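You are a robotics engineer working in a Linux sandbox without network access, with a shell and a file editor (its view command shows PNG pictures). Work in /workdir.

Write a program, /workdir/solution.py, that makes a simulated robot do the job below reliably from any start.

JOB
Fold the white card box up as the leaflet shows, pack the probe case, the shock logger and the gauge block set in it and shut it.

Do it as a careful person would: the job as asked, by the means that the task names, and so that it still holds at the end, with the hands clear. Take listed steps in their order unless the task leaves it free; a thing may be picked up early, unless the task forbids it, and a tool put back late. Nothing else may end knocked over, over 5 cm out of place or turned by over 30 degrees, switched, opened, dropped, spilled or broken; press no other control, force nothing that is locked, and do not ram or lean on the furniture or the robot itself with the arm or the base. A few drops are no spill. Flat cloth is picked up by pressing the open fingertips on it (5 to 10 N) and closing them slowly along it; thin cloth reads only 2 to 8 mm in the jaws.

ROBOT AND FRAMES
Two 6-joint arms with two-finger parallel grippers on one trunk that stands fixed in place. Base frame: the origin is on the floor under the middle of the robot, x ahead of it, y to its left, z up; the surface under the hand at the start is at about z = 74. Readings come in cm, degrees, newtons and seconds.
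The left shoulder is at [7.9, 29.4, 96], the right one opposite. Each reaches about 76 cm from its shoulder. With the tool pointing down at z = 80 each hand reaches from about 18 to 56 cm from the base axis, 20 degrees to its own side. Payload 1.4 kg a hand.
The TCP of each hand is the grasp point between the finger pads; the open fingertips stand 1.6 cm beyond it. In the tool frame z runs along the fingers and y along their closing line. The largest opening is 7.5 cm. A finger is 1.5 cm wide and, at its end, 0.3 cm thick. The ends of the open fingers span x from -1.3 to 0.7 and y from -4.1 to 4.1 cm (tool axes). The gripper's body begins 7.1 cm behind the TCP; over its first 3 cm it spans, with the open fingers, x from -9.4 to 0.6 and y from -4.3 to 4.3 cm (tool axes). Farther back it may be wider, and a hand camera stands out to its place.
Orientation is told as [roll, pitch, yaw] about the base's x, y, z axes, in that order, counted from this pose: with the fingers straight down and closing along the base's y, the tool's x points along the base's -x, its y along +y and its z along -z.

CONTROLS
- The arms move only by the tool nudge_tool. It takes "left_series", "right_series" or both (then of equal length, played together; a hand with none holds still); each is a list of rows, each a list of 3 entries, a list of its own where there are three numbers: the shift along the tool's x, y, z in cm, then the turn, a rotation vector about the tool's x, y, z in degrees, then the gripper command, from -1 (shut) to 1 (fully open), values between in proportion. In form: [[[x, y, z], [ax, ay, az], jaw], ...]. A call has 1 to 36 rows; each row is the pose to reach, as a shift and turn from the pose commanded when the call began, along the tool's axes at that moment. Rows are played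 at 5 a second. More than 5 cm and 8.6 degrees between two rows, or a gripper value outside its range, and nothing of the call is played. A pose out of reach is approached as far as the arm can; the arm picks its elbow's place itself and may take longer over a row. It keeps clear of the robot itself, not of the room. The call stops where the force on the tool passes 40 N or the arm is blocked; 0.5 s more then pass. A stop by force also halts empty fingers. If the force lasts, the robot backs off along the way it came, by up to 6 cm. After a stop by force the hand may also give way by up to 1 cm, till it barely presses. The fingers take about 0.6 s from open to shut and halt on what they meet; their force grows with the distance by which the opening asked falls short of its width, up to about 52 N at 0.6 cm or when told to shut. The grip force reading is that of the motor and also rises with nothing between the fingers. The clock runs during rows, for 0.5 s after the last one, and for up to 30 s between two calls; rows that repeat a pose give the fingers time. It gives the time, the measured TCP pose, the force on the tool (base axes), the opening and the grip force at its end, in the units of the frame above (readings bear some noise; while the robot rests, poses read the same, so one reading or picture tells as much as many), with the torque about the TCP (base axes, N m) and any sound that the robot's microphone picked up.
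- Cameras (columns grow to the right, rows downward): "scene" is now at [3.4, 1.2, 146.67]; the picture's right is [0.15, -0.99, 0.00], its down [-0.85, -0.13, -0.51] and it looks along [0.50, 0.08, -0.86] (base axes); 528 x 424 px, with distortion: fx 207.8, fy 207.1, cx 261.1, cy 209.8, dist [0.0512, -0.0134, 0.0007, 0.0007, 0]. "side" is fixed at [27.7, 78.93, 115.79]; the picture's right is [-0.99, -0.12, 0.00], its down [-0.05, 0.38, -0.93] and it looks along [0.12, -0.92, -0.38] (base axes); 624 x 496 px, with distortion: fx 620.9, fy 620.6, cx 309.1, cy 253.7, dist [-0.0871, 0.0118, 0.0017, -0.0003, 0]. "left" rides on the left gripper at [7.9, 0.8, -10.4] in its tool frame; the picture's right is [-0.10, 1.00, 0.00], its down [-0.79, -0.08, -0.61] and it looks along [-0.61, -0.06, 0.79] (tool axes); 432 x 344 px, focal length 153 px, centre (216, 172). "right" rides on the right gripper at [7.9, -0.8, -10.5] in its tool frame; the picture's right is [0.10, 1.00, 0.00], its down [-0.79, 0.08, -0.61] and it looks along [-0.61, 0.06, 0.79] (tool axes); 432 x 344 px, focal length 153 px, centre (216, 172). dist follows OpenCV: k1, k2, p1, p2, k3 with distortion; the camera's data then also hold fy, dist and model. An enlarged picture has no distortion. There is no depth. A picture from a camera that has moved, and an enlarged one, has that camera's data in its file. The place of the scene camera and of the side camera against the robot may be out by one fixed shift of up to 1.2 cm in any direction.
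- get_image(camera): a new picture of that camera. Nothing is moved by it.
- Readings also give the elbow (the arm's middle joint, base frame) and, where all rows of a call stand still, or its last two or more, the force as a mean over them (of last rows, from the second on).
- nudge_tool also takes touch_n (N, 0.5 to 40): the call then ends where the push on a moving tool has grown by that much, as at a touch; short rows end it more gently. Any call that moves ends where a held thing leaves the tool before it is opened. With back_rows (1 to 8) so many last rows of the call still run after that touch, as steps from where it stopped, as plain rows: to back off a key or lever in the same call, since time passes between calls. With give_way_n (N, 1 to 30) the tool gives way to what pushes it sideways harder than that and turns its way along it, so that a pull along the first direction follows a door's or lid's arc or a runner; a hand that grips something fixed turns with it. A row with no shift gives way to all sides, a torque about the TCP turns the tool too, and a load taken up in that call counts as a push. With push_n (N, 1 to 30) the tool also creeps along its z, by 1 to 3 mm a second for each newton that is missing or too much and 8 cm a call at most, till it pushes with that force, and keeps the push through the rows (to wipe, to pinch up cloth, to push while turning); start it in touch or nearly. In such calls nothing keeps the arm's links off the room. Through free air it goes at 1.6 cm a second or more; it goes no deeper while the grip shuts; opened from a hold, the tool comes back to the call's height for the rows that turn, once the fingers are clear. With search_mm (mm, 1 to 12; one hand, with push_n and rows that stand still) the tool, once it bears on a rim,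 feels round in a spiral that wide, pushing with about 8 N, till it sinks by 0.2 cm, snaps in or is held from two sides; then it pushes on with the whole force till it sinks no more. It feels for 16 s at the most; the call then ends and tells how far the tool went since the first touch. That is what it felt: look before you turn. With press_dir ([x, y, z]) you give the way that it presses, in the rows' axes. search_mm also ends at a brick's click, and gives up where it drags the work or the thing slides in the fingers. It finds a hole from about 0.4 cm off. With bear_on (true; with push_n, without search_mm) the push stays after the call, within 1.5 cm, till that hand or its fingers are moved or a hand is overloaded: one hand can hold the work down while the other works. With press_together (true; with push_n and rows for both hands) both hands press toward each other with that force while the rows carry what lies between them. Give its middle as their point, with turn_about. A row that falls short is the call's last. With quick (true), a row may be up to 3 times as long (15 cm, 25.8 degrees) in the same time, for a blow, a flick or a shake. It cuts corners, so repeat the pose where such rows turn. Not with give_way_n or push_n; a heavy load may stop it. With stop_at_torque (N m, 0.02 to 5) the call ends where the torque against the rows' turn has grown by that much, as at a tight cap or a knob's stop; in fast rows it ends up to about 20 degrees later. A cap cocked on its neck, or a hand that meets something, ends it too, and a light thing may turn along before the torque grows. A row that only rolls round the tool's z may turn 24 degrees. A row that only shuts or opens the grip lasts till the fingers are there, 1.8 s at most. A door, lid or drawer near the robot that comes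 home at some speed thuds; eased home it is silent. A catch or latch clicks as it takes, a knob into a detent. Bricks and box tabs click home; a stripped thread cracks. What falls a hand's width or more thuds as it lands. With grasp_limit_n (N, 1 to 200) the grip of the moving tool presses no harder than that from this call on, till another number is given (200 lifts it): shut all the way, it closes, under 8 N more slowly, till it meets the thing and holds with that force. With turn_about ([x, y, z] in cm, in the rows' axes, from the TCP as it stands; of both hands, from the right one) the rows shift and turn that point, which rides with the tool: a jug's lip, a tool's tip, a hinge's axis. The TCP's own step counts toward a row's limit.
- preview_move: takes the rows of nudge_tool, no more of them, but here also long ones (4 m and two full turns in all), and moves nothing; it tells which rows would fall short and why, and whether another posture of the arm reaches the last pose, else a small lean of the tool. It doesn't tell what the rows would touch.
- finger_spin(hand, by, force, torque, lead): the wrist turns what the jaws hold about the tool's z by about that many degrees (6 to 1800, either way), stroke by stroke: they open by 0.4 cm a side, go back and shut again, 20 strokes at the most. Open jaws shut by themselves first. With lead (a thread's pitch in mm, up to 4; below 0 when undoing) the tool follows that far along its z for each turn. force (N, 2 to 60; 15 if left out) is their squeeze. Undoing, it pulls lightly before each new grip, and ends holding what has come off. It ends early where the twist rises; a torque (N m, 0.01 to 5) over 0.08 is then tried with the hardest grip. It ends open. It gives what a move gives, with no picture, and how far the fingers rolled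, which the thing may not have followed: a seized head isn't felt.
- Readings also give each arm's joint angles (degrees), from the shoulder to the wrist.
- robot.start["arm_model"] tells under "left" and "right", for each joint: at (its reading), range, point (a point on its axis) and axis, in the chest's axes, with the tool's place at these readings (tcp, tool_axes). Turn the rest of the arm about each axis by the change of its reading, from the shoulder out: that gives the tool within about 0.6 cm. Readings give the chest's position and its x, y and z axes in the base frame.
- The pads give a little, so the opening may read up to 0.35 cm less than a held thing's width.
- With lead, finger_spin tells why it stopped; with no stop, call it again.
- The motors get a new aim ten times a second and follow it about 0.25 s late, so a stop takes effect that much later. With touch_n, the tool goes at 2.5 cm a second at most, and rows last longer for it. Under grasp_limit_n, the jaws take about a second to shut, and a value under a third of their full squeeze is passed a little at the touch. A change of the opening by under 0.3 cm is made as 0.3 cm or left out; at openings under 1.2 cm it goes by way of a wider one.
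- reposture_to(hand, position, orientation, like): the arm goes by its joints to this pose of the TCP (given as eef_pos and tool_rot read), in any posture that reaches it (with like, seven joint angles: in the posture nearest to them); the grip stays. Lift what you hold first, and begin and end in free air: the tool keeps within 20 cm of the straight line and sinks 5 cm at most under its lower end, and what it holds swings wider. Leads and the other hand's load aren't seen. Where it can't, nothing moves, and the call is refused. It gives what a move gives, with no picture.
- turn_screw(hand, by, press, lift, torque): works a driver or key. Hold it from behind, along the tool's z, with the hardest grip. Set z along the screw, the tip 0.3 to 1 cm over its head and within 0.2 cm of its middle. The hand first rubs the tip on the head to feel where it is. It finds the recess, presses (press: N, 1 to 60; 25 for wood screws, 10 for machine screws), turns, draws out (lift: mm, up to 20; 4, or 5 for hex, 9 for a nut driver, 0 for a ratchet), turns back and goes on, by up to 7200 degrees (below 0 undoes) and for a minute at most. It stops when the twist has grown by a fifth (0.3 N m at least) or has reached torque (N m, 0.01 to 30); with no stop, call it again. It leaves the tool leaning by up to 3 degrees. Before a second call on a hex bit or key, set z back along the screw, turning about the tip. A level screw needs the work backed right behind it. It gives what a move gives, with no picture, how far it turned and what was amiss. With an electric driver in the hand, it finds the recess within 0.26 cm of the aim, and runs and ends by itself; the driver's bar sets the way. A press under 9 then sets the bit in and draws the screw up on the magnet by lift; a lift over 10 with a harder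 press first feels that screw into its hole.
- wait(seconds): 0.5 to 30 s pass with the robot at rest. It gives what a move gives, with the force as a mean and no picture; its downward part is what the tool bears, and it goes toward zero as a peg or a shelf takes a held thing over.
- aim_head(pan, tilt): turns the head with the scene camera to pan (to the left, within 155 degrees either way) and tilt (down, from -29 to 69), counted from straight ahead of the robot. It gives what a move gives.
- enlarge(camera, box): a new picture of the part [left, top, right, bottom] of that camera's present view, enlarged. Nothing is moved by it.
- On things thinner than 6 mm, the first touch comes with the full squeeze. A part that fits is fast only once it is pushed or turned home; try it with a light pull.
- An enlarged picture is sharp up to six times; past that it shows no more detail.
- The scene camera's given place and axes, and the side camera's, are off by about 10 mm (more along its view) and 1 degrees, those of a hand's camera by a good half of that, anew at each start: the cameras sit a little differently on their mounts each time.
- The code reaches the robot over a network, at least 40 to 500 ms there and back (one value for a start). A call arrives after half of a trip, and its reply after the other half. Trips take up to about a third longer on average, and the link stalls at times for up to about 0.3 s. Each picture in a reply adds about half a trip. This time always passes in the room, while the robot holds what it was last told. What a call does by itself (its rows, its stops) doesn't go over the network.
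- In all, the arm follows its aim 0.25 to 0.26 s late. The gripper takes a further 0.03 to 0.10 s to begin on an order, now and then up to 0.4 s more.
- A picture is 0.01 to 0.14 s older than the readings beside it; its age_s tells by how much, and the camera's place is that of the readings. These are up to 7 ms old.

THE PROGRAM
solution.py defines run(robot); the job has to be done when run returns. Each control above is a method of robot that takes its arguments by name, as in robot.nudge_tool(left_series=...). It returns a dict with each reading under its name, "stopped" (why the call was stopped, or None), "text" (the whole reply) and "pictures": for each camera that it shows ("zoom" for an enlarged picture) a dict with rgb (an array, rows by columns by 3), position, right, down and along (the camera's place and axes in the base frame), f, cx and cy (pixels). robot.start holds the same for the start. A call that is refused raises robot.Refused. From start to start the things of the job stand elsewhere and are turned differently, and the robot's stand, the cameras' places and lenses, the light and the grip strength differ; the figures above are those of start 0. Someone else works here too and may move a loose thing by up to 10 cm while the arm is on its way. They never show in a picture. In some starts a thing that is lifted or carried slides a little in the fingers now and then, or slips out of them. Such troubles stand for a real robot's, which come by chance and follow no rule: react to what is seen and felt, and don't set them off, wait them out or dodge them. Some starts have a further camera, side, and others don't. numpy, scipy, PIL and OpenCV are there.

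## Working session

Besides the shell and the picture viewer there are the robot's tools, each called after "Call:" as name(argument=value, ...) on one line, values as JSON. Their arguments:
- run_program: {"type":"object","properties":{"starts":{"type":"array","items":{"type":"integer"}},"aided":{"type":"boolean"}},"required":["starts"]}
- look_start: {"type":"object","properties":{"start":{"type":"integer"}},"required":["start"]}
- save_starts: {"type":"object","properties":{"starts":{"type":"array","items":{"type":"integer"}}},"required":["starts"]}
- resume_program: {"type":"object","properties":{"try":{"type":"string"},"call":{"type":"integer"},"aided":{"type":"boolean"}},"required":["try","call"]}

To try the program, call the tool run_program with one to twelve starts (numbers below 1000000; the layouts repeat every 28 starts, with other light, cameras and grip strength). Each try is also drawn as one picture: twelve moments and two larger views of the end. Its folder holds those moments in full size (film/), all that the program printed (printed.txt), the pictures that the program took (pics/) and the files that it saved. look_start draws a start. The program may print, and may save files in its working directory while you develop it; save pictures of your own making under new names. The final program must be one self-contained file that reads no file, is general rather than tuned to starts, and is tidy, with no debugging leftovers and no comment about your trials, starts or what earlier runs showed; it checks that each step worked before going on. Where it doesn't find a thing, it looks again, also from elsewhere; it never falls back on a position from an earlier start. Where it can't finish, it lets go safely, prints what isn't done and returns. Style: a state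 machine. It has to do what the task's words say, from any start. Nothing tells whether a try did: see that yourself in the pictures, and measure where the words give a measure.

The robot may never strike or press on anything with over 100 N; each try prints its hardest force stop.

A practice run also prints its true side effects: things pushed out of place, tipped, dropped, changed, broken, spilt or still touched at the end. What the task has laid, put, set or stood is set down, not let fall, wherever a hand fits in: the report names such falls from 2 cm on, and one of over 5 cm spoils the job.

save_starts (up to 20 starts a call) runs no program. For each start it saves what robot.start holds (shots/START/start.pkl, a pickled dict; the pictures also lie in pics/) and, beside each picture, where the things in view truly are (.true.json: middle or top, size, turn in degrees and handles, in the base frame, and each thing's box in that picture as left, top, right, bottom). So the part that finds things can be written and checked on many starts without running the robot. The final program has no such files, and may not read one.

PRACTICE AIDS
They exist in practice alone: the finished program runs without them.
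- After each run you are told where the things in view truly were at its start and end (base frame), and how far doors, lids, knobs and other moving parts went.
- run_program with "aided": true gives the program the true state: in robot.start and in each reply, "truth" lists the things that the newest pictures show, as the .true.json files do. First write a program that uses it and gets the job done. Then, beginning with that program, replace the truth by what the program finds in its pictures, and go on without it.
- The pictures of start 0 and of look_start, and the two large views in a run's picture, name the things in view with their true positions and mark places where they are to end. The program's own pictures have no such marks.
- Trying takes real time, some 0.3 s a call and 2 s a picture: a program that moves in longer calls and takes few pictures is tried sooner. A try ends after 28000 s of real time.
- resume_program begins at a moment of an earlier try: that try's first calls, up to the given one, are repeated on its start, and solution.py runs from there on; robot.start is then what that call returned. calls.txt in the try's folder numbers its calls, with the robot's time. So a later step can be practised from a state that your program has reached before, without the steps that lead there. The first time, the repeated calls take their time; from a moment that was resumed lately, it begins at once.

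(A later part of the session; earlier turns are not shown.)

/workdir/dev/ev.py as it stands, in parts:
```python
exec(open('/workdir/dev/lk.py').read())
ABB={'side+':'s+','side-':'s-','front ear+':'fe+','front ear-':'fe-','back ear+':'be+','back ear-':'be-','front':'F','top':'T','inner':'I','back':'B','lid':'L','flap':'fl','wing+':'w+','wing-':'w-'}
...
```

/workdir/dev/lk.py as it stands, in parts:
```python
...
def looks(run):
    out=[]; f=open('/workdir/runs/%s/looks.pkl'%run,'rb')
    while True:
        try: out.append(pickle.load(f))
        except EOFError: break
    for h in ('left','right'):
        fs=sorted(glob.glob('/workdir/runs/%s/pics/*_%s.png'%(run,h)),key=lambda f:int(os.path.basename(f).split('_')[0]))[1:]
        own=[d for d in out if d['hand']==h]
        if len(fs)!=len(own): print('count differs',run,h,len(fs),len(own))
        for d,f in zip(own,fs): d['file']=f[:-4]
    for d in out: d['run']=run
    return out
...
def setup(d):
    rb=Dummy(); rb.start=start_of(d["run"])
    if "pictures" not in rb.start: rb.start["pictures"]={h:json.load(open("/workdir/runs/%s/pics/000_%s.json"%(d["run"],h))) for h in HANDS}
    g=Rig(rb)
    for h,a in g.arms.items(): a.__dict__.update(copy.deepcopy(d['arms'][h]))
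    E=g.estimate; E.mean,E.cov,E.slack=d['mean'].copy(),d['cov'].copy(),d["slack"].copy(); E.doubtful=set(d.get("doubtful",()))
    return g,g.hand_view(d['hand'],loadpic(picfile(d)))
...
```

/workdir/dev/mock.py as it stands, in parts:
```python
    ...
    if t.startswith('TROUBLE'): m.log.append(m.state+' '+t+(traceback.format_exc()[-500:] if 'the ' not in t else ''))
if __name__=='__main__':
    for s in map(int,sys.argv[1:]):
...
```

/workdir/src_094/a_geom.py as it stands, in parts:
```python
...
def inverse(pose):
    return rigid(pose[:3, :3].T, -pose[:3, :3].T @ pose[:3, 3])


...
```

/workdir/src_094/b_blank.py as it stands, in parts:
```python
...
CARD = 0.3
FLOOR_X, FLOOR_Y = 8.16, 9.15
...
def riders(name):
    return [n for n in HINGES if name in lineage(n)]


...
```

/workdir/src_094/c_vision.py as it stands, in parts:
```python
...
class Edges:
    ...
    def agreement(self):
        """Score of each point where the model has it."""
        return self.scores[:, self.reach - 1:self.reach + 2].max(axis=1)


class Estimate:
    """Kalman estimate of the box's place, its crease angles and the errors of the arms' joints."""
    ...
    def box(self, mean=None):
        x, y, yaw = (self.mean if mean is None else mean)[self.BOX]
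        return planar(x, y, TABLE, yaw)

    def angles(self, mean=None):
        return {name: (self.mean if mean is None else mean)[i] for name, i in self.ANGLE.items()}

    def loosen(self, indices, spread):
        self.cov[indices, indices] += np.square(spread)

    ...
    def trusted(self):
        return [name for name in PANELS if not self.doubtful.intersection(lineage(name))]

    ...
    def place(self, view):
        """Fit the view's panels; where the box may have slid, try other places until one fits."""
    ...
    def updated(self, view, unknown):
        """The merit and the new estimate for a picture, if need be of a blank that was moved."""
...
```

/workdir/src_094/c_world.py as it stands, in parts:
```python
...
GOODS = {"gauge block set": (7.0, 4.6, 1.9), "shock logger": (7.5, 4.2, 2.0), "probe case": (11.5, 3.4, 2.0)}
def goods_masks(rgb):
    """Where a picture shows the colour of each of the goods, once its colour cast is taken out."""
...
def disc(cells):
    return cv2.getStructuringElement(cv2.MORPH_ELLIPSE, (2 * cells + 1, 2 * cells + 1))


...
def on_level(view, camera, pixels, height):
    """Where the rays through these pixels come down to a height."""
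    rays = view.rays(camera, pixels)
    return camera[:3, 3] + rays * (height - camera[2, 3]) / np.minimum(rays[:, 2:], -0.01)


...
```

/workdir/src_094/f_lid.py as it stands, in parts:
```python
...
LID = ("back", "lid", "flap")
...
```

View /tmp/v.png

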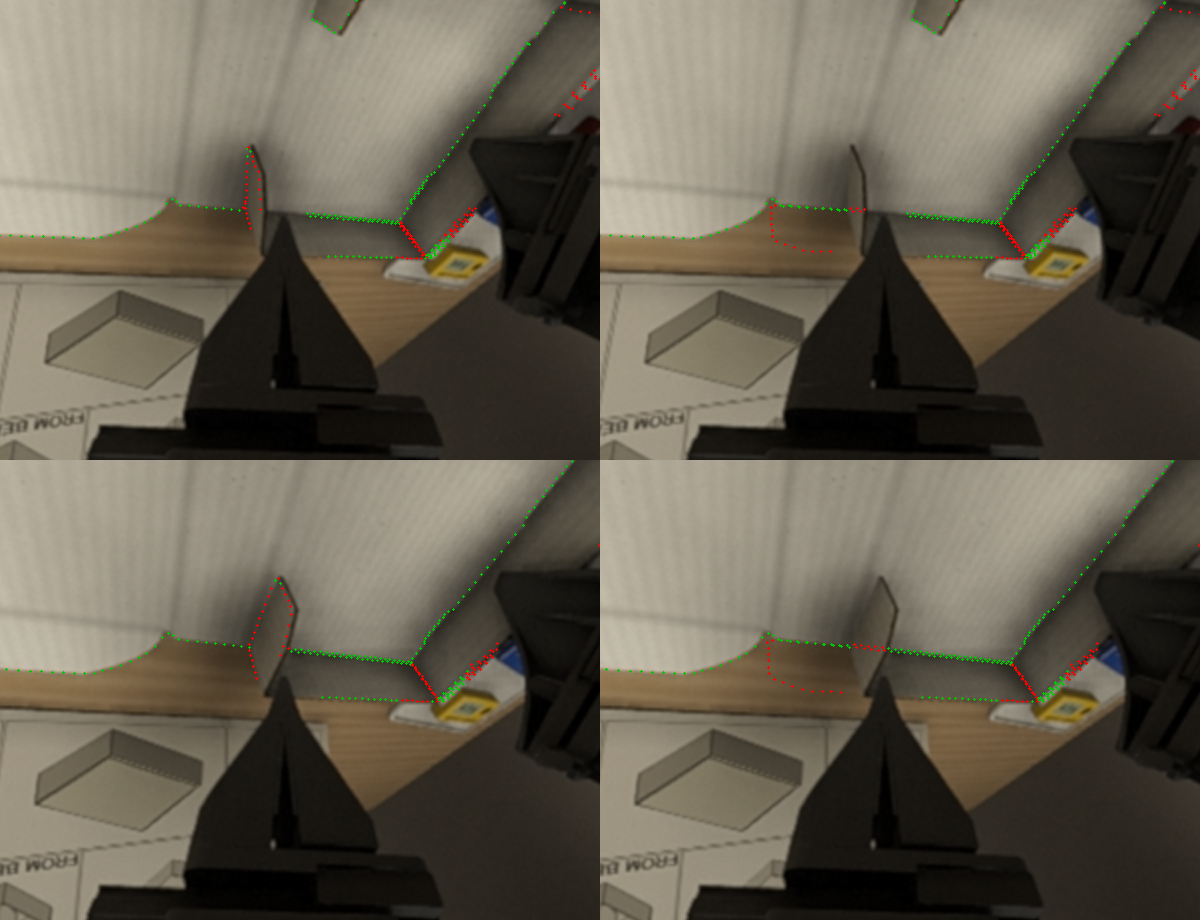

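```bash
cd /workdir && export OMP_NUM_THREADS=1 OPENBLAS_NUM_THREADS=1 && nproc && ls runs | grep -E "^(08[5-9]|09)" | tr '\n' ' ' && cat > dev/scan_eval.py <<'E'
exec(open('/workdir/dev/lk.py').read())
import sys
from multiprocessing import Pool
old=Estimate.scan
def mk(pen,R):
    shifts=np.array([s for s in itertools.product(range(-R,R+1),repeat=2) if np.hypot(*s)<=R+0.2],float)
    def scan(self, view, mean, unknown):
        def score(angles):
            trial = mean.copy()
            trial[[self.ANGLE[name] for name in unknown]] = angles
            edges = self.edges(view, trial, R+2, [panel for name in unknown for panel in riders(name)])
            if not len(edges.scores): return 0.0
            index = np.rint(shifts @ edges.normals.T / edges.STEP).astype(int) + edges.reach
            scores = cv2.dilate(edges.scores, np.ones((1, 3)))[np.arange(len(edges.scores)), index]
            return np.max((scores - 0.3) @ edges.weights - pen*np.sum(shifts**2,axis=1))
        return dict(zip(unknown, max(itertools.product(*unknown.values()), key=score)))
    return scan
V=[old,mk(0.1,4),mk(0.25,4)]
def job(run):
    out=[]
    try: L=looks(run)
    except Exception as e: return out
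    for d in L:
        u=d['unknown']
        if not isinstance(u,dict) or not u or 'file' not in d: continue
        name=list(u)[0]
        if name not in d['fresh']: continue
        g,v=setup(d); E=g.estimate
        goods = np.any(list(goods_masks(v.rgb).values()), axis=0).astype(np.uint8)
        v.usable &= 1 - cv2.dilate(cv2.morphologyEx(goods, cv2.MORPH_OPEN, disc(2)), disc(2))
        E.loosen(Estimate.ERROR[d['hand']],Estimate.JOINT_ERROR*0.2)
        r=[]
        for s in V:
            Estimate.scan=s
            sh,new=E.updated(v,u); r.append((round(new.angles()[name]-d['T'][name]['now'],1),round(sh,2)))
        out.append((run,d['n'],name,d['T'][name]['now'],r))
    return out
if __name__=='__main__':
    runs=[r for r in sorted(os.listdir('/workdir/runs')) if r[:3] in sys.argv[1:]]
    with Pool(int(os.cpu_count())) as p: R=sum(p.map(job,runs,1),[])
    pickle.dump(R,open('/tmp/scan.pkl','wb'))
    for k in sorted({r[2].rstrip('+-') for r in R}):
        e=np.abs([[x[0] for x in r[4]] for r in R if r[2].rstrip('+-')==k])
        print(k,len(e),'mean',np.minimum(e,10).mean(0).round(2),'>5',(e>5).sum(0),'>10',(e>10).sum(0))
    for r in R:
        if max(abs(x[0]) for x in r[4])>7: print(r)
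E
time python3 dev/scan_eval.py 092 093 094 2>&1 | tail -50
```

```text
1
085_start0 085_start16 085_start18 085_start9 086_start0 086_start12 086_start16 086_start8 087_start8 088_start0 089_start0 090_start0 091_start32 091_start36 091_start47 091_start52 092_start34 092_start36 092_start39 092_start52 093_start49 093_start50 093_start51 093_start54 094_start30 094_start35 094_start42 094_start43 094_start45 094_start48 094_start53 094_start55 ('093_start54', 315, 'wing+', 16.7, [(np.float64(-8.0), np.float64(0.9)), (np.float64(-8.0), np.float64(0.9)), (np.float64(-8.0), np.float64(0.9))])
('093_start54', 349, 'wing-', 12.8, [(np.float64(-8.6), np.float64(0.93)), (np.float64(-8.6), np.float64(0.93)), (np.float64(-8.6), np.float64(0.93))])
('094_start30', 80, 'side-', 10.9, [(np.float64(-8.6), np.float64(0.97)), (np.float64(-9.8), np.float64(0.97)), (np.float64(-9.8), np.float64(0.97))])
('094_start30', 87, 'side-', 17.5, [(np.float64(-10.4), np.float64(0.97)), (np.float64(-10.4), np.float64(0.97)), (np.float64(-10.4), np.float64(0.97))])
('094_start30', 320, 'wing+', 17.6, [(np.float64(-11.8), np.float64(0.96)), (np.float64(-11.8), np.float64(0.96)), (np.float64(-11.8), np.float64(0.96))])
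('094_start30', 357, 'wing-', 14.9, [(np.float64(-13.7), np.float64(0.97)), (np.float64(-13.7), np.float64(0.97)), (np.float64(-13.7), np.float64(0.97))])
('094_start30', 366, 'wing-', 20.3, [(np.float64(-16.5), np.float64(0.96)), (np.float64(-16.5), np.float64(0.96)), (np.float64(-16.5), np.float64(0.96))])
('094_start35', 123, 'side-', 12.3, [(np.float64(-11.1), np.float64(0.97)), (np.float64(-11.1), np.float64(0.97)), (np.float64(-11.1), np.float64(0.97))])
('094_start35', 131, 'side-', 18.4, [(np.float64(-11.9), np.float64(0.97)), (np.float64(-11.9), np.float64(0.97)), (np.float64(-11.9), np.float64(0.97))])
('094_start35', 177, 'front ear+', 89.9, [(np.float64(8.1), np.float64(0.92)), (np.float64(5.0), np.float64(0.94)), (np.float64(5.0), np.float64(0.94))])
('094_start35', 186, 'front ear-', 96.1, [(np.float64(7.9), np.float64(0.86)), (np.float64(8.8), np.float64(0.87)), (np.float64(8.8), np.float64(0.87))])
('094_start35', 382, 'wing+', 16.1, [(np.float64(-11.6), np.float64(0.97)), (np.float64(-11.6), np.float64(0.97)), (np.float64(-11.6), np.float64(0.97))])
('094_start35', 391, 'wing+', 23.2, [(np.float64(-18.5), np.float64(0.96)), (np.float64(-18.5), np.float64(0.96)), (np.float64(-18.5), np.float64(0.96))])
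('094_start35', 431, 'wing-', 16.1, [(np.float64(-12.3), np.float64(0.97)), (np.float64(-12.3), np.float64(0.97)), (np.float64(-12.3), np.float64(0.97))])
('094_start42', 42, 'side-', 22.7, [(np.float64(-1.0), np.float64(0.94)), (np.float64(-16.4), np.float64(0.93)), (np.float64(-16.4), np.float64(0.93))])
('094_start42', 185, 'front ear-', 92.2, [(np.float64(12.1), np.float64(0.81)), (np.float64(7.9), np.float64(0.81)), (np.float64(8.9), np.float64(0.81))])
('094_start42', 341, 'back ear-', 77.2, [(np.float64(-79.4), np.float64(0.72)), (np.float64(-78.6), np.float64(0.72)), (np.float64(-78.6), np.float64(0.72))])
('094_start42', 351, 'back ear-', 92.9, [(np.float64(-94.1), np.float64(0.71)), (np.float64(-94.1), np.float64(0.71)), (np.float64(-94.1), np.float64(0.71))])
('094_start42', 360, 'back ear-', 93.4, [(np.float64(-95.2), np.float64(0.69)), (np.float64(-94.7), np.float64(0.69)), (np.float64(-94.7), np.float64(0.69))])
('094_start42', 386, 'back ear-', 93.4, [(np.float64(2.2), np.float64(0.71)), (np.float64(-95.0), np.float64(0.68)), (np.float64(-95.0), np.float64(0.68))])
('094_start42', 415, 'wing+', 16.0, [(np.float64(-8.0), np.float64(0.96)), (np.float64(-8.0), np.float64(0.96)), (np.float64(-8.0), np.float64(0.96))])
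('094_start42', 455, 'wing-', 18.3, [(np.float64(-15.0), np.float64(0.92)), (np.float64(-17.3), np.float64(0.92)), (np.float64(-15.0), np.float64(0.92))])
('094_start42', 500, 'flap', 15.3, [(np.float64(-6.7), np.float64(0.89)), (np.float64(-10.8), np.float64(0.89)), (np.float64(-6.7), np.float64(0.89))])
('094_start43', 85, 'side-', 9.2, [(np.float64(-8.9), np.float64(0.97)), (np.float64(-8.9), np.float64(0.97)), (np.float64(-8.9), np.float64(0.97))])
('094_start43', 92, 'side-', 16.8, [(np.float64(-7.6), np.float64(0.97)), (np.float64(-12.6), np.float64(0.97)), (np.float64(-12.6), np.float64(0.97))])
('094_start43', 102, 'side-', 31.3, [(np.float64(-33.7), np.float64(0.95)), (np.float64(-32.2), np.float64(0.95)), (np.float64(-33.7), np.float64(0.95))])
('094_start43', 160, 'front ear-', 93.6, [(np.float64(7.8), np.float64(0.92)), (np.float64(7.8), np.float64(0.92)), (np.float64(7.8), np.float64(0.92))])
('094_start43', 299, 'wing+', 14.0, [(np.float64(-8.0), np.float64(0.96)), (np.float64(-8.0), np.float64(0.96)), (np.float64(-8.0), np.float64(0.96))])
('094_start43', 341, 'wing-', 12.9, [(np.float64(-11.3), np.float64(0.97)), (np.float64(-11.3), np.float64(0.97)), (np.float64(-11.3), np.float64(0.97))])
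('094_start43', 350, 'wing-', 17.8, [(np.float64(-11.7), np.float64(0.97)), (np.float64(-11.7), np.float64(0.97)), (np.float64(-11.7), np.float64(0.97))])
('094_start43', 390, 'flap', 14.8, [(np.float64(-5.6), np.float64(0.89)), (np.float64(-10.4), np.float64(0.89)), (np.float64(-5.6), np.float64(0.89))])
('094_start45', 69, 'side-', 13.9, [(np.float64(-5.8), np.float64(0.97)), (np.float64(-8.9), np.float64(0.97)), (np.float64(-5.8), np.float64(0.97))])
('094_start45', 79, 'side-', 25.4, [(np.float64(2.1), np.float64(0.97)), (np.float64(-17.4), np.float64(0.96)), (np.float64(-17.4), np.float64(0.96))])
('094_start45', 132, 'front ear+', 87.8, [(np.float64(9.5), np.float64(0.89)), (np.float64(6.5), np.float64(0.91)), (np.float64(6.5), np.float64(0.91))])
('094_start45', 165, 'front ear-', 97.2, [(np.float64(9.0), np.float64(0.75)), (np.float64(9.0), np.float64(0.75)), (np.float64(9.0), np.float64(0.75))])
('094_start45', 319, 'wing+', 18.0, [(np.float64(-8.9), np.float64(0.95)), (np.float64(-8.9), np.float64(0.95)), (np.float64(-8.9), np.float64(0.95))])
('094_start45', 326, 'wing+', 34.3, [(np.float64(-2.4), np.float64(0.94)), (np.float64(3.6), np.float64(0.94)), (np.float64(-10.1), np.float64(0.95))])
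('094_start48', 295, 'wing+', 13.6, [(np.float64(-6.9), np.float64(0.95)), (np.float64(-9.2), np.float64(0.95)), (np.float64(-6.9), np.float64(0.95))])
('094_start48', 304, 'wing+', 30.1, [(np.float64(-4.9), np.float64(0.96)), (np.float64(-27.5), np.float64(0.95)), (np.float64(-27.5), np.float64(0.95))])
('094_start48', 332, 'wing-', 13.1, [(np.float64(-12.1), np.float64(0.95)), (np.float64(-12.1), np.float64(0.95)), (np.float64(-12.1), np.float64(0.95))])
('094_start48', 340, 'wing-', 22.4, [(np.float64(-21.2), np.float64(0.96)), (np.float64(-23.1), np.float64(0.96)), (np.float64(-21.2), np.float64(0.96))])
('094_start53', 149, 'front ear-', 88.6, [(np.float64(7.3), np.float64(0.9)), (np.float64(1.1), np.float64(0.89)), (np.float64(1.1), np.float64(0.89))])
('094_start53', 288, 'wing+', 15.1, [(np.float64(-5.4), np.float64(0.95)), (np.float64(-10.1), np.float64(0.95)), (np.float64(-10.1), np.float64(0.95))])
('094_start53', 323, 'wing-', 10.9, [(np.float64(-7.3), np.float64(0.98)), (np.float64(-7.3), np.float64(0.98)), (np.float64(-7.3), np.float64(0.98))])
('094_start53', 330, 'wing-', 19.6, [(np.float64(-9.7), np.float64(0.97)), (np.float64(-9.7), np.float64(0.97)), (np.float64(-9.7), np.float64(0.97))])
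('094_start55', 88, 'side-', 15.4, [(np.float64(-11.1), np.float64(0.97)), (np.float64(-11.1), np.float64(0.97)), (np.float64(-11.1), np.float64(0.97))])
('094_start55', 144, 'front ear+', 89.8, [(np.float64(7.6), np.float64(0.87)), (np.float64(7.6), np.float64(0.87)), (np.float64(7.6), np.float64(0.87))])
('094_start55', 319, 'wing+', 17.7, [(np.float64(-13.1), np.float64(0.96)), (np.float64(-13.1), np.float64(0.96)), (np.float64(-13.1), np.float64(0.96))])
('094_start55', 353, 'wing-', 18.1, [(np.float64(-11.7), np.float64(0.97)), (np.float64(-11.7), np.float64(0.97)), (np.float64(-11.7), np.float64(0.97))])
('094_start55', 392, 'flap', 16.1, [(np.float64(-7.7), np.float64(0.91)), (np.float64(-7.7), np.float64(0.91)), (np.float64(-7.7), np.float64(0.91))])
real	7m28.447s
user	14m16.917s
sys	0m1.021s
```

```bash
cd /workdir && export OMP_NUM_THREADS=1 OPENBLAS_NUM_THREADS=1 && python3 - <<'E'
s=open('dev/scan_eval.py').read()
s=s.replace("def mk(pen,R):","def mk(pen,R,low):").replace("return np.max((scores - 0.3) @ edges.weights -","return np.max((scores - 0.3) @ (edges.weights*(edges.points[:,2]>low)) -")
s=s.replace("V=[old,mk(0.1,4),mk(0.25,4)]","V=[old,mk(0.1,4,0.9),mk(0.25,4,0.9),mk(0,0,0.9)]").replace("if name not in d['fresh']: continue","if name not in d['fresh'] or 'ear' not in name: continue")
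s=s.replace("round(new.angles()[name]-d['T'][name]['now'],1),round(sh,2)","round(float(new.angles()[name]-d['T'][name]['now']),1),round(float(sh),2)").replace(">7: print(r)",">10: print(r)")
open('dev/scan_eval.py','w').write(s)
E
time python3 dev/scan_eval.py 091 092 093 094 2>&1 | tail -30
```

```text
back ear 41 mean [2.67 1.83 1.81 1.82] >5 [5 0 0 0] >10 [5 0 0 0]
front ear 50 mean [6.21 5.65 6.12 7.32] >5 [37 25 28 40] >10 [ 3 13 13 19]
('091_start32', 151, 'front ear+', 93.3, [(7.6, 0.88), (4.2, 0.87), (4.2, 0.87), (-75.2, 0.79)])
('091_start36', 190, 'front ear-', 96.8, [(11.8, 0.88), (10.1, 0.88), (10.1, 0.88), (11.8, 0.88)])
('091_start47', 173, 'front ear+', 91.3, [(-5.0, 0.79), (-74.9, 0.71), (-74.9, 0.71), (-74.9, 0.71)])
('091_start47', 219, 'front ear-', 99.6, [(-6.4, 0.8), (-77.8, 0.69), (-77.8, 0.69), (-79.0, 0.68)])
('092_start34', 145, 'front ear+', 93.3, [(7.6, 0.92), (2.9, 0.9), (2.9, 0.9), (-75.1, 0.84)])
('092_start34', 154, 'front ear-', 92.1, [(1.0, 0.89), (-68.0, 0.78), (-68.0, 0.78), (-68.0, 0.78)])
('092_start39', 196, 'front ear-', 92.6, [(13.0, 0.92), (10.2, 0.92), (10.2, 0.92), (9.0, 0.92)])
('092_start39', 356, 'back ear-', 90.1, [(-93.3, 0.73), (3.1, 0.75), (3.1, 0.75), (3.1, 0.75)])
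('092_start39', 364, 'back ear-', 94.0, [(-95.6, 0.71), (3.6, 0.73), (3.6, 0.73), (3.6, 0.73)])
('093_start49', 159, 'front ear+', 91.4, [(8.1, 0.84), (3.6, 0.83), (-74.3, 0.77), (-74.3, 0.77)])
('093_start49', 181, 'front ear-', 92.6, [(8.6, 0.82), (3.3, 0.8), (3.3, 0.8), (-69.2, 0.71)])
('093_start50', 185, 'front ear-', 93.1, [(10.0, 0.9), (8.2, 0.91), (8.2, 0.91), (11.0, 0.9)])
('093_start51', 193, 'front ear-', 102.9, [(6.6, 0.8), (4.9, 0.8), (6.0, 0.8), (-82.1, 0.69)])
('093_start54', 160, 'front ear+', 90.4, [(7.8, 0.9), (10.4, 0.9), (7.8, 0.9), (7.8, 0.9)])
('094_start30', 141, 'front ear+', 92.0, [(6.3, 0.84), (-72.8, 0.74), (-72.8, 0.74), (-72.8, 0.74)])
('094_start30', 162, 'front ear-', 90.4, [(4.8, 0.76), (-68.9, 0.64), (10.4, 0.74), (14.8, 0.73)])
('094_start42', 164, 'front ear+', 90.9, [(6.9, 0.86), (0.0, 0.84), (-69.3, 0.76), (-69.3, 0.76)])
('094_start42', 185, 'front ear-', 92.2, [(12.1, 0.81), (8.9, 0.81), (8.9, 0.81), (13.8, 0.82)])
('094_start42', 341, 'back ear-', 77.2, [(-79.4, 0.72), (1.5, 0.72), (1.5, 0.72), (1.5, 0.72)])
('094_start42', 351, 'back ear-', 92.9, [(-94.1, 0.71), (3.5, 0.73), (3.5, 0.73), (3.5, 0.73)])
('094_start42', 360, 'back ear-', 93.4, [(-95.2, 0.69), (3.5, 0.72), (3.5, 0.72), (3.5, 0.72)])
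('094_start45', 132, 'front ear+', 87.8, [(9.5, 0.89), (-68.0, 0.8), (-68.0, 0.8), (-68.3, 0.8)])
('094_start48', 145, 'front ear+', 92.7, [(6.5, 0.89), (-73.7, 0.8), (-73.7, 0.8), (-74.6, 0.8)])
('094_start48', 153, 'front ear-', 92.9, [(6.5, 0.74), (-72.2, 0.68), (-72.2, 0.68), (-72.2, 0.68)])
('094_start53', 149, 'front ear-', 88.6, [(7.3, 0.9), (11.3, 0.89), (8.8, 0.9), (8.8, 0.9)])
('094_start55', 144, 'front ear+', 89.8, [(7.6, 0.87), (4.2, 0.87), (4.2, 0.87), (-70.2, 0.79)])
('094_start55', 164, 'front ear-', 99.5, [(-5.1, 0.71), (-76.3, 0.62), (-76.3, 0.62), (-78.5, 0.59)])
real	3m51.019s
user	7m13.217s
sys	0m0.222s
```

```bash
cd /workdir && export OMP_NUM_THREADS=1 OPENBLAS_NUM_THREADS=1 && cat > dev/scan_margin.py <<'E'
exec(open('/workdir/dev/lk.py').read())
import sys
from multiprocessing import Pool
def job(run):
    out=[]
    for d in looks(run):
        u=d['unknown']
        if not isinstance(u,dict) or not u or 'file' not in d: continue
        name=list(u)[0]
        if name not in d['fresh'] or 'ear' not in name: continue
        g,v=setup(d); E=g.estimate
        goods = np.any(list(goods_masks(v.rgb).values()), axis=0).astype(np.uint8)
        v.usable &= 1 - cv2.dilate(cv2.morphologyEx(goods, cv2.MORPH_OPEN, disc(2)), disc(2))
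        E.loosen(Estimate.ERROR[d['hand']],Estimate.JOINT_ERROR*0.2)
        E.doubtful|=set(u); v.panels=E.trusted(); mean=E.place(v); S=[]
        for angles in itertools.product(*u.values()):
            t=mean.copy(); t[[E.ANGLE[n] for n in u]]=angles
            ed=E.edges(v,t,2,[p for n in u for p in riders(n)])
            w=ed.weights*(ed.agreement()-0.3); far=np.hypot(np.abs(ed.points[:,1])-FLOOR_Y,ed.points[:,2])>0.8
            S.append((angles[0],w.sum(),w[far].sum()))
        S=np.array(S); tr=d['T'][name]['now']; near=np.abs(S[:,0]-tr)<20
        out.append((run,d['n'],name,tr,*[(round(float(S[near,k].max()),1),round(float(S[~near,k].max()),1),int(S[~near][S[~near,k].argmax(),0])) for k in (1,2)]))
    return out
if __name__=='__main__':
    runs=[r for r in sorted(os.listdir('/workdir/runs')) if r[:3] in sys.argv[1:]]
    with Pool(2) as p: R=sum(p.map(job,runs,1),[])
    for r in sorted(R,key=lambda r:r[5][0]-r[5][1])[:22]: print(r)
    print([r for r in R if r[3]<70])
E
time python3 dev/scan_margin.py 091 092 093 094 2>&1 | tail -30
```

```text
('094_start48', 153, 'front ear-', 92.9, (14.0, 11.0, 21), (12.6, 14.5, 21))
('094_start30', 141, 'front ear+', 92.0, (13.4, 8.1, 18), (11.4, 11.8, 18))
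('094_start48', 145, 'front ear+', 92.7, (11.8, 6.6, 18), (9.9, 10.1, 18))
('094_start45', 132, 'front ear+', 87.8, (15.6, 12.1, 108), (13.8, 13.5, 18))
('093_start49', 159, 'front ear+', 91.4, (13.9, 9.1, 15), (11.5, 11.0, 15))
('094_start55', 144, 'front ear+', 89.8, (15.1, 10.0, 111), (12.8, 12.2, 18))
('091_start32', 173, 'front ear-', 90.9, (10.9, 10.2, 111), (9.6, 8.6, 111))
('094_start42', 351, 'back ear-', 92.9, (-0.4, 0.4, 3), (-0.0, -1.5, 60))
('091_start47', 173, 'front ear+', 91.3, (16.1, 8.9, 15), (14.2, 12.6, 15))
('092_start34', 154, 'front ear-', 92.1, (16.5, 9.3, 24), (14.9, 13.1, 24))
('094_start55', 164, 'front ear-', 99.5, (11.8, 9.0, 78), (10.6, 8.5, 18))
('094_start30', 162, 'front ear-', 90.4, (17.1, 14.5, 111), (14.0, 11.8, 111))
('092_start39', 356, 'back ear-', 90.1, (-0.1, 0.7, 0), (0.3, -1.9, 60))
('091_start47', 219, 'front ear-', 99.6, (14.5, 10.5, 78), (13.5, 11.1, 18))
('094_start42', 360, 'back ear-', 93.4, (0.3, 0.3, 0), (0.6, -2.0, 60))
('092_start39', 364, 'back ear-', 94.0, (0.1, 0.8, 0), (0.4, -2.3, 57))
('094_start42', 341, 'back ear-', 77.2, (-0.3, 0.8, 0), (0.1, -2.7, 3))
('092_start34', 145, 'front ear+', 93.3, (17.2, 9.1, 18), (15.3, 12.4, 15))
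('092_start39', 372, 'back ear-', 98.9, (1.7, 0.5, 0), (1.6, -1.3, 60))
('093_start49', 181, 'front ear-', 92.6, (16.8, 8.3, 21), (15.6, 12.5, 21))
('094_start42', 164, 'front ear+', 90.9, (17.7, 11.9, 111), (15.2, 12.1, 18))
('092_start34', 306, 'back ear+', 90.6, (3.6, -1.2, -3), (2.7, -0.5, -3))
[('091_start36', 181, 'front ear-', 1.5, (31.8, 18.0, -21), (12.3, 3.8, -21)), ('091_start47', 197, 'front ear-', -24.9, (35.1, 28.0, -3), (21.1, 11.9, 3)), ('091_start47', 199, 'front ear-', -24.9, (36.0, 28.0, -3), (22.8, 13.0, 3)), ('091_start47', 210, 'front ear-', -0.2, (32.5, 17.5, -21), (14.0, 3.7, 21)), ('091_start52', 141, 'front ear+', 38.0, (17.4, 5.4, 3), (12.2, 3.5, 3)), ('092_start36', 157, 'front ear+', 46.3, (13.9, 2.2, 72), (8.5, 0.3, 3)), ('094_start45', 156, 'front ear-', 0.1, (30.0, 20.2, -21), (13.0, 5.4, 96)), ('094_start55', 155, 'front ear-', -1.3, (25.3, 10.2, -24), (10.0, -0.0, 96))]
real	0m27.284s
user	0m52.090s
sys	0m0.195s
```

```bash
cd /workdir && export OMP_NUM_THREADS=1 OPENBLAS_NUM_THREADS=1 && cat > /tmp/a.py <<'E'
exec(open('/workdir/dev/lk.py').read())
for run in sorted(os.listdir('/workdir/runs')):
    if run[:3]<'089': continue
    try: L=looks(run)
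    except Exception as e: continue
    for d in L:
        u=d['unknown']
        if isinstance(u,tuple) and u[0][0]=='back' and len(u[1][0])==3 and 'file' in d:
            g,v=setup(d); cam=inverse(g.box())@v.camera; out=[]
            for name in GOODS:
                size=np.array(GOODS[name])
                mask = cv2.morphologyEx(goods_masks(v.rgb)[name].astype(np.uint8) & v.usable, cv2.MORPH_OPEN, disc(1))
                spots = on_level(v, cam, np.argwhere(mask)[:, ::-1], CARD + size[2])
                spots = spots[np.abs(spots).max(axis=1) < FLOOR_Y + 2]
                shares = ((spots - cam[:3, 3]) @ cam[:3, 2]) ** 3 / (cam[2, 3] - spots[:, 2]) / v.f ** 2 / size[:2].prod()
                out.append(round(float(shares.sum()),2))
            print(run,d['n'],[round(d['T'][n]['now']) for n in LID],out)
E
python3 /tmp/a.py
```

```text
091_start32 561 [88, 93, 86] [0.0, 0.0, 0.0]
092_start34 585 [52, 51, 52] [1.09, 1.08, 1.25]
092_start36 643 [88, 93, 87] [0.0, 0.0, 0.0]
092_start39 639 [85, 58, 102] [1.02, 0.93, 0.61]
092_start39 667 [85, 48, 59] [0.0, 0.0, 0.0]
093_start49 582 [88, 93, 86] [0.0, 0.0, 0.0]
093_start50 569 [87, 86, 91] [0.0, 0.0, 0.0]
093_start50 590 [87, 85, 92] [0.0, 0.0, 0.0]
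093_start50 610 [87, 85, 91] [0.0, 0.0, 0.0]
093_start51 554 [88, 94, 86] [0.0, 0.0, 0.0]
093_start54 516 [87, 93, 87] [0.0, 0.0, 0.0]
094_start30 558 [88, 94, 86] [0.0, 0.0, 0.0]
094_start35 622 [52, 50, 60] [1.14, 1.09, 1.4]
094_start42 635 [88, 93, 87] [0.0, 0.0, 0.0]
094_start43 533 [88, 94, 86] [0.0, 0.0, 0.0]
094_start45 532 [88, 94, 86] [0.0, 0.0, 0.0]
094_start48 539 [88, 94, 86] [0.0, 0.0, 0.0]
094_start53 513 [88, 94, 85] [0.0, 0.0, 0.0]
094_start55 541 [87, 91, 88] [0.0, 0.0, 0.0]
```

```bash
cd /workdir && grep -n -A40 "checkpoint shut" runs/092_start39/log.txt | cut -c1-230 | sed 's/F=.*B=/B=/' | tail -32; grep -A30 "checkpoint shut" runs/094_start35/log.txt | cut -c1-330 | sed 's/F=[0-9].*B=/B=/; s/s+=.*w+/w+/'| head -24; grep -A12 "checkpoint shut" runs/094_start55/log.txt | cut -c1-330 | sed 's/F=[0-9].*B=/B=/; s/s+=.*w+/w+/'
```

```text
274:== checkpoint shut call 617 t 1318 real 3383
275-1329 #622 look l m0.67 box 40.5 -10.8 y90 t0 (-0.7 -0.4 -1)| B=43? L=6(-2) fl=71 s+=89 fe+=90(85) be+=92? w+=94 s-=89 fe-=90 be-=98? w-=94
276-1338 #625 ajar: l [6.9 0.5 5.4] [5.2 0.6 7.4] w2.7 g0 F[3 1 6] r [ 0.4  2.3 11.6] [ 0.4  2.3 11.6] w0.0 g41 F[-9  3  8]  B=91(45) L=54(-2) fl=68(72) s+=89 fe+=90(85) be+=92? w+=94 s-=89? fe-=90 be-=98? w-=94
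277-1343 #628 flap in: l [6.7 0.8 5.2] [5.  0.8 6.1] w1.9 g0 F[3 1 4] r [1.3 2.4 9.3] [1.3 2.4 9.3] w0.0 g42 F[-10   6  15]  B=88(45) L=70(-2) fl=121(72) s+=89 fe+=90(85) be+=92? w+=94 s-=89? fe-=90 be-=98? w-=9
278-1348 #631 lid down: l [10.2  0.6  7. ] [8.1 0.8 9.1] w3.0 g0 F[ 0 -1 -1] r [0.3 2.4 6.2] [0.3 2.4 6.2] w0.0 g42 F[ 0 -1  4]  B=90(45) L=85(-2) fl=46(72) s+=89 fe+=90(85) be+=90 w+=93 s-=89? fe-=90 be-=98? w-
279-1364 #636 lag [ 0.3 -0.3 -0.4  1.1 -0.1 -0.1]
280-1366 #640 tell [0.38 0.57 0.55 0.5  0.4 ]: l [10.3  0.4  8.9] [ 3.9  1.1 12.6] w7.5 g0 F[1 0 0]  B=85?(45) L=58(-2) fl=102(72) s+=89 fe+=90(85) be+=90? w+=93 s-=89 fe-=90 be-=98? w-=94(97)
281-   told box 41.2 -8.0 y96 t0 (-0.9 -0.7 -1)| B=85?(89) L=58(75) fl=102(93) s+=89 fe+=90(85) be+=90? w+=93 s-=89 fe-=90 be-=98? w-=94(97)
282-1366 #641 end: l [10.2  0.4  8.9] [ 3.8  1.1 12.7] w7.5 g0 F[1 0 0]  B=85?(89) L=58(75) fl=102(93) s+=89 fe+=90(85) be+=90? w+=93 s-=89 fe-=90 be-=98? w-=94(97)
283-1366 #642 TROUBLE the lid stands open: l [10.2  0.4  8.9] [ 3.8  1.1 12.7] w7.5 g0 F[1 0 0]  B=85?(89) L=58(75) fl=102(93) s+=89 fe+=90(85) be+=90? w+=93 s-=89 fe-=90 be-=98? w-=94(97)
284-1393 #646 survey [42.4 11.6 95. ] 0.72
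285-1396 #647 lag [-0.2  0.4 -0.6  0.  -0.3 -0.1]
286-1400 #651 look l m0.40 twice box 41.2 -8.0 y96 t0 (+1.2 +19.6 -1)| B=85?(89) L=58?(75) fl=75(93) s+=89 fe+=90(85) be+=90? w+=93? s-=89 fe-=90 be-=89(99) w-=94(97)
287-1407 #655 look l m0.67 twice box 41.2 -8.0 y96 t0 (+1.5 +20.9 +2)| B=85?(107) L=58?(62) fl=75(103) s+=89 fe+=90(85) be+=90? w+=93? s-=89 fe-=90(86) be-=89(100) w-=94(97)
288-== again shut
289-1415 #656 lag [ 0.3  0.3  0.7 -0.5 -0.1 -0.1]
290-   >> #658 right hand out of reach, approached as far as the arm can: row 9 (row 9: the arm would meet the other arm; short by 0.7 cm and 1.0 degrees)
291-1419 #659 lid down: l [30.4 -4.7 16.1] [23.6 -1.8 15.8] w7.5 g0 F[ 1  1 -1] r [22.1 -1.6  6.5] [22.1 -1.6  6.5] w0.0 g46 F[0 1 0]  B=85?(107) L=58?(62) fl=75?(103) s+=89 fe+=90(85) be+=89(92) w+=93? s-=89 fe
292-1437 #664 lag [-0.5 -0.5  0.5 -0.5 -0.8 -0. ]
293-1439 #668 tell [0.59 0.61 0.42 0.44 0.35]: l [34.  -2.2  8.9] [27.4 -2.5 12.6] w7.5 g0 F[ 0 -1  0]  B=85?(107) L=48?(62) fl=59(103) s+=89 fe+=90(85) be+=89?(92) w+=93 s-=89 fe-=90(86) be-=89(100) w-=94?(97)
294-   told box 41.1 -8.1 y95 t0 (+2.1 +22.1 +3)| B=85?(101) L=48?(80) fl=59(88) s+=89 fe+=90(85) be+=89?(92) w+=93 s-=89(93) fe-=90(86) be-=89(100) w-=94?(97)
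295-1439 #669 end: l [33.7 -2.7  9.3] [27.2 -2.9 13.1] w7.5 g0 F[ 0 -1  0]  B=85?(101) L=48?(80) fl=59(88) s+=89 fe+=90(85) be+=89?(92) w+=93 s-=89(93) fe-=90(86) be-=89(100) w-=94?(97)
296-real 3837 t 1464
== checkpoint shut call 599 t 1201 real 1595
1212 #603 lag [-0.2  1.  -0.2 -0.3 -0.1 -0. ]
1214 #605 look l m0.85 box 43.3 -10.6 y91 t0 (-0.6 -0.3 +0)| B=42 L=7(10) fl=65 w+=93(96) s-=89? fe-=90 be-=91? w-=96
1222 #608 ajar: l [7.9 1.6 2.5] [5.9 1.6 4.5] w2.8 g0 F[0 1 0] r [ 0.8  2.2 10.7] [ 0.8  2.2 10.7] w0.0 g43 F[-1 -1  0]  B=90(40) L=59(10) fl=65 w+=93(96) s-=89? fe-=90 be-=91? w-=96
1227 #611 flap in: l [8.1 1.6 3.2] [6.3 1.6 4. ] w2.0 g0 F[1 1 0] r [1.9 2.3 7.6] [1.9 2.3 7.6] w0.0 g44 F[-2  3  6]  B=90(40) L=76(10) fl=106(66) w+=93(96) s-=89? fe-=90 be-=91? w-=96
1232 #614 lid down: l [11.1  0.9  7. ] [8.9 1.  9.1] w3.0 g0 F[ 0  0 -1] r [0.8 2.4 5.9] [0.8 2.4 5.9] w0.0 g44 F[-1  0  2]  B=90(40) L=85(10) fl=44(66) w+=93(96) s-=89? fe-=90 be-=91? w-=96?
1249 #619 lag [ 0.1 -0.7 -0.  -0.3  0.2 -0.3]
1251 #623 tell [0.49 0.77 0.65 0.61 0.67]: l [14.8  0.8  8.8] [ 8.7  0.9 13. ] w7.5 g0 F[ 0  0 -1]  B=52?(40) L=50(10) fl=60(66) w+=93(96) s-=89 fe-=90 be-=91? w-=96
   told box 43.3 -8.5 y93 t0 (-1.0 -0.3 +0)| B=52?(80) L=50(67) fl=60(95) w+=93(96) s-=89 fe-=90 be-=91? w-=96
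1251 #624 end: l [14.9  0.8  8.7] [ 8.7  1.  12.9] w7.5 g0 F[ 0  0 -1]  B=52?(80) L=50(67) fl=60(95) w+=93(96) s-=89 fe-=90 be-=91? w-=96
1251 #625 TROUBLE the lid is not seen to be shut: l [14.9  0.8  8.7] [ 8.7  1.  12.9] w7.5 g0 F[ 0  0 -1]  B=52?(80) L=50(67) fl=60(95) w+=93(96) s-=89 fe-=90 be-=91? w-=96
1275 #629 survey [46.4 -9.6 20. ] 0.45
1281 #630 lag [-0.1  0.9 -1.2  0.5 -0.2 -0.3]
1284 #634 look l m0.36 twice box 43.3 -8.5 y93 t0 (+3.1 -1.1 -73)| B=52(80) L=50(67) fl=60(95) w+=93?(96) s-=89 fe-=90 be-=89(92) w-=96
1286 #635 lag [ 0.1 -0.6  0.3  0.   0.  -0.1]
1290 #639 look l m0.24 twice box 43.3 -8.5 y93 t0 (+3.1 -1.1 -73)| B=52(80) L=50(67) fl=60(95) w+=93?(96) s-=89 fe-=90 be-=89(92) w-=96
1293 #640 lag [-0.2  0.6 -0.8  0.2 -0.1  0.2]
1296 #644 look l m0.04 twice box 43.3 -8.5 y93 t0 (+3.1 -1.1 -73)| B=52(80) L=50(67) fl=60(95) w+=93?(96) s-=89 fe-=90 be-=89(92) w-=96
1303 #648 survey [46.4 -9.2 20. ] 0.44
1309 #649 lag [ 0.1 -0.4  1.2 -0.5 -0.2  0.2]
1312 #653 look l m0.28 twice box 43.3 -8.5 y93 t0 (+3.1 -0.7 -73)| B=52(80) L=50(67) fl=60(95) w+=93?(96) s-=89 fe-=90 be-=89(92) w-=96
1314 #654 lag [ 0.1 -1.1  0.8 -0.5 -0.   0.1]
1317 #658 look l m0.15 twice box 43.3 -8.5 y93 t0 (+3.1 -0.7 -73)| B=52(80) L=50(67) fl=60(95) w+=93?(96) s-=89 fe-=90 be-=89(92) w-=96
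1320 #659 lag [-0.4  0.8  0.1 -0.1 -0.1  0.1]
== checkpoint shut call 519 t 1209 real 1576
1214 #521 lag [-0.3  0.  -0.   1.   0.1 -0.7]
1222 #525 look l m0.90 box 39.6 -14.8 y88 t0 (+0.5 +0.5 +1)| B=41 L=6 fl=67 w+=92 s-=89? fe-=90 be-=90? w-=95
1231 #528 ajar: l [9.  0.4 2.6] [7.  0.4 4.6] w2.8 g0 F[1 1 0] r [ 1.8  1.2 10.6] [ 1.8  1.2 10.6] w0.0 g39 F[-2  0  1]  B=90(40) L=59(8) fl=67 w+=92 s-=89? fe-=90 be-=90? w-=95
1236 #531 flap in: l [9.2 0.4 3.4] [7.4 0.4 4.2] w2.0 g0 F[2 0 0] r [2.9 1.3 7.5] [2.9 1.3 7.5] w0.0 g40 F[-1  0  4]  B=90(40) L=76(8) fl=106(68) w+=92 s-=89? fe-=90 be-=90? w-=95
1242 #534 lid down: l [12.8 -0.1  7.3] [10.7 -0.1  9.5] w3.0 g0 F[ 0 -1 -1] r [2.3 1.5 5.4] [2.3 1.5 5.4] w0.0 g40 F[ 1 -1  1]  B=87(40) L=91(8) fl=88(68) w+=92 s-=89? fe-=90 be-=90? w-=95?
1260 #542 tell [0.96 0.96 0.46 0.48 0.47]: l [16.6 -0.1  8.8] [10.4  0.  13.1] w7.5 g0 F[0 0 0]  B=87?(40) L=91(8) fl=88(68) w+=92 s-=89? fe-=90 be-=90? w-=95
   told box 39.6 -13.7 y90 t0 (+0.2 +0.7 +1)| B=87?(84) L=91(95) fl=88 w+=92 s-=89? fe-=90 be-=90? w-=95
1260 #543 end: l [16.7  0.   8.7] [10.6  0.1 12.9] w7.5 g0 F[0 0 0]  B=87?(84) L=91(95) fl=88 w+=92 s-=89? fe-=90 be-=90? w-=95
real 1666 t 1282
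```

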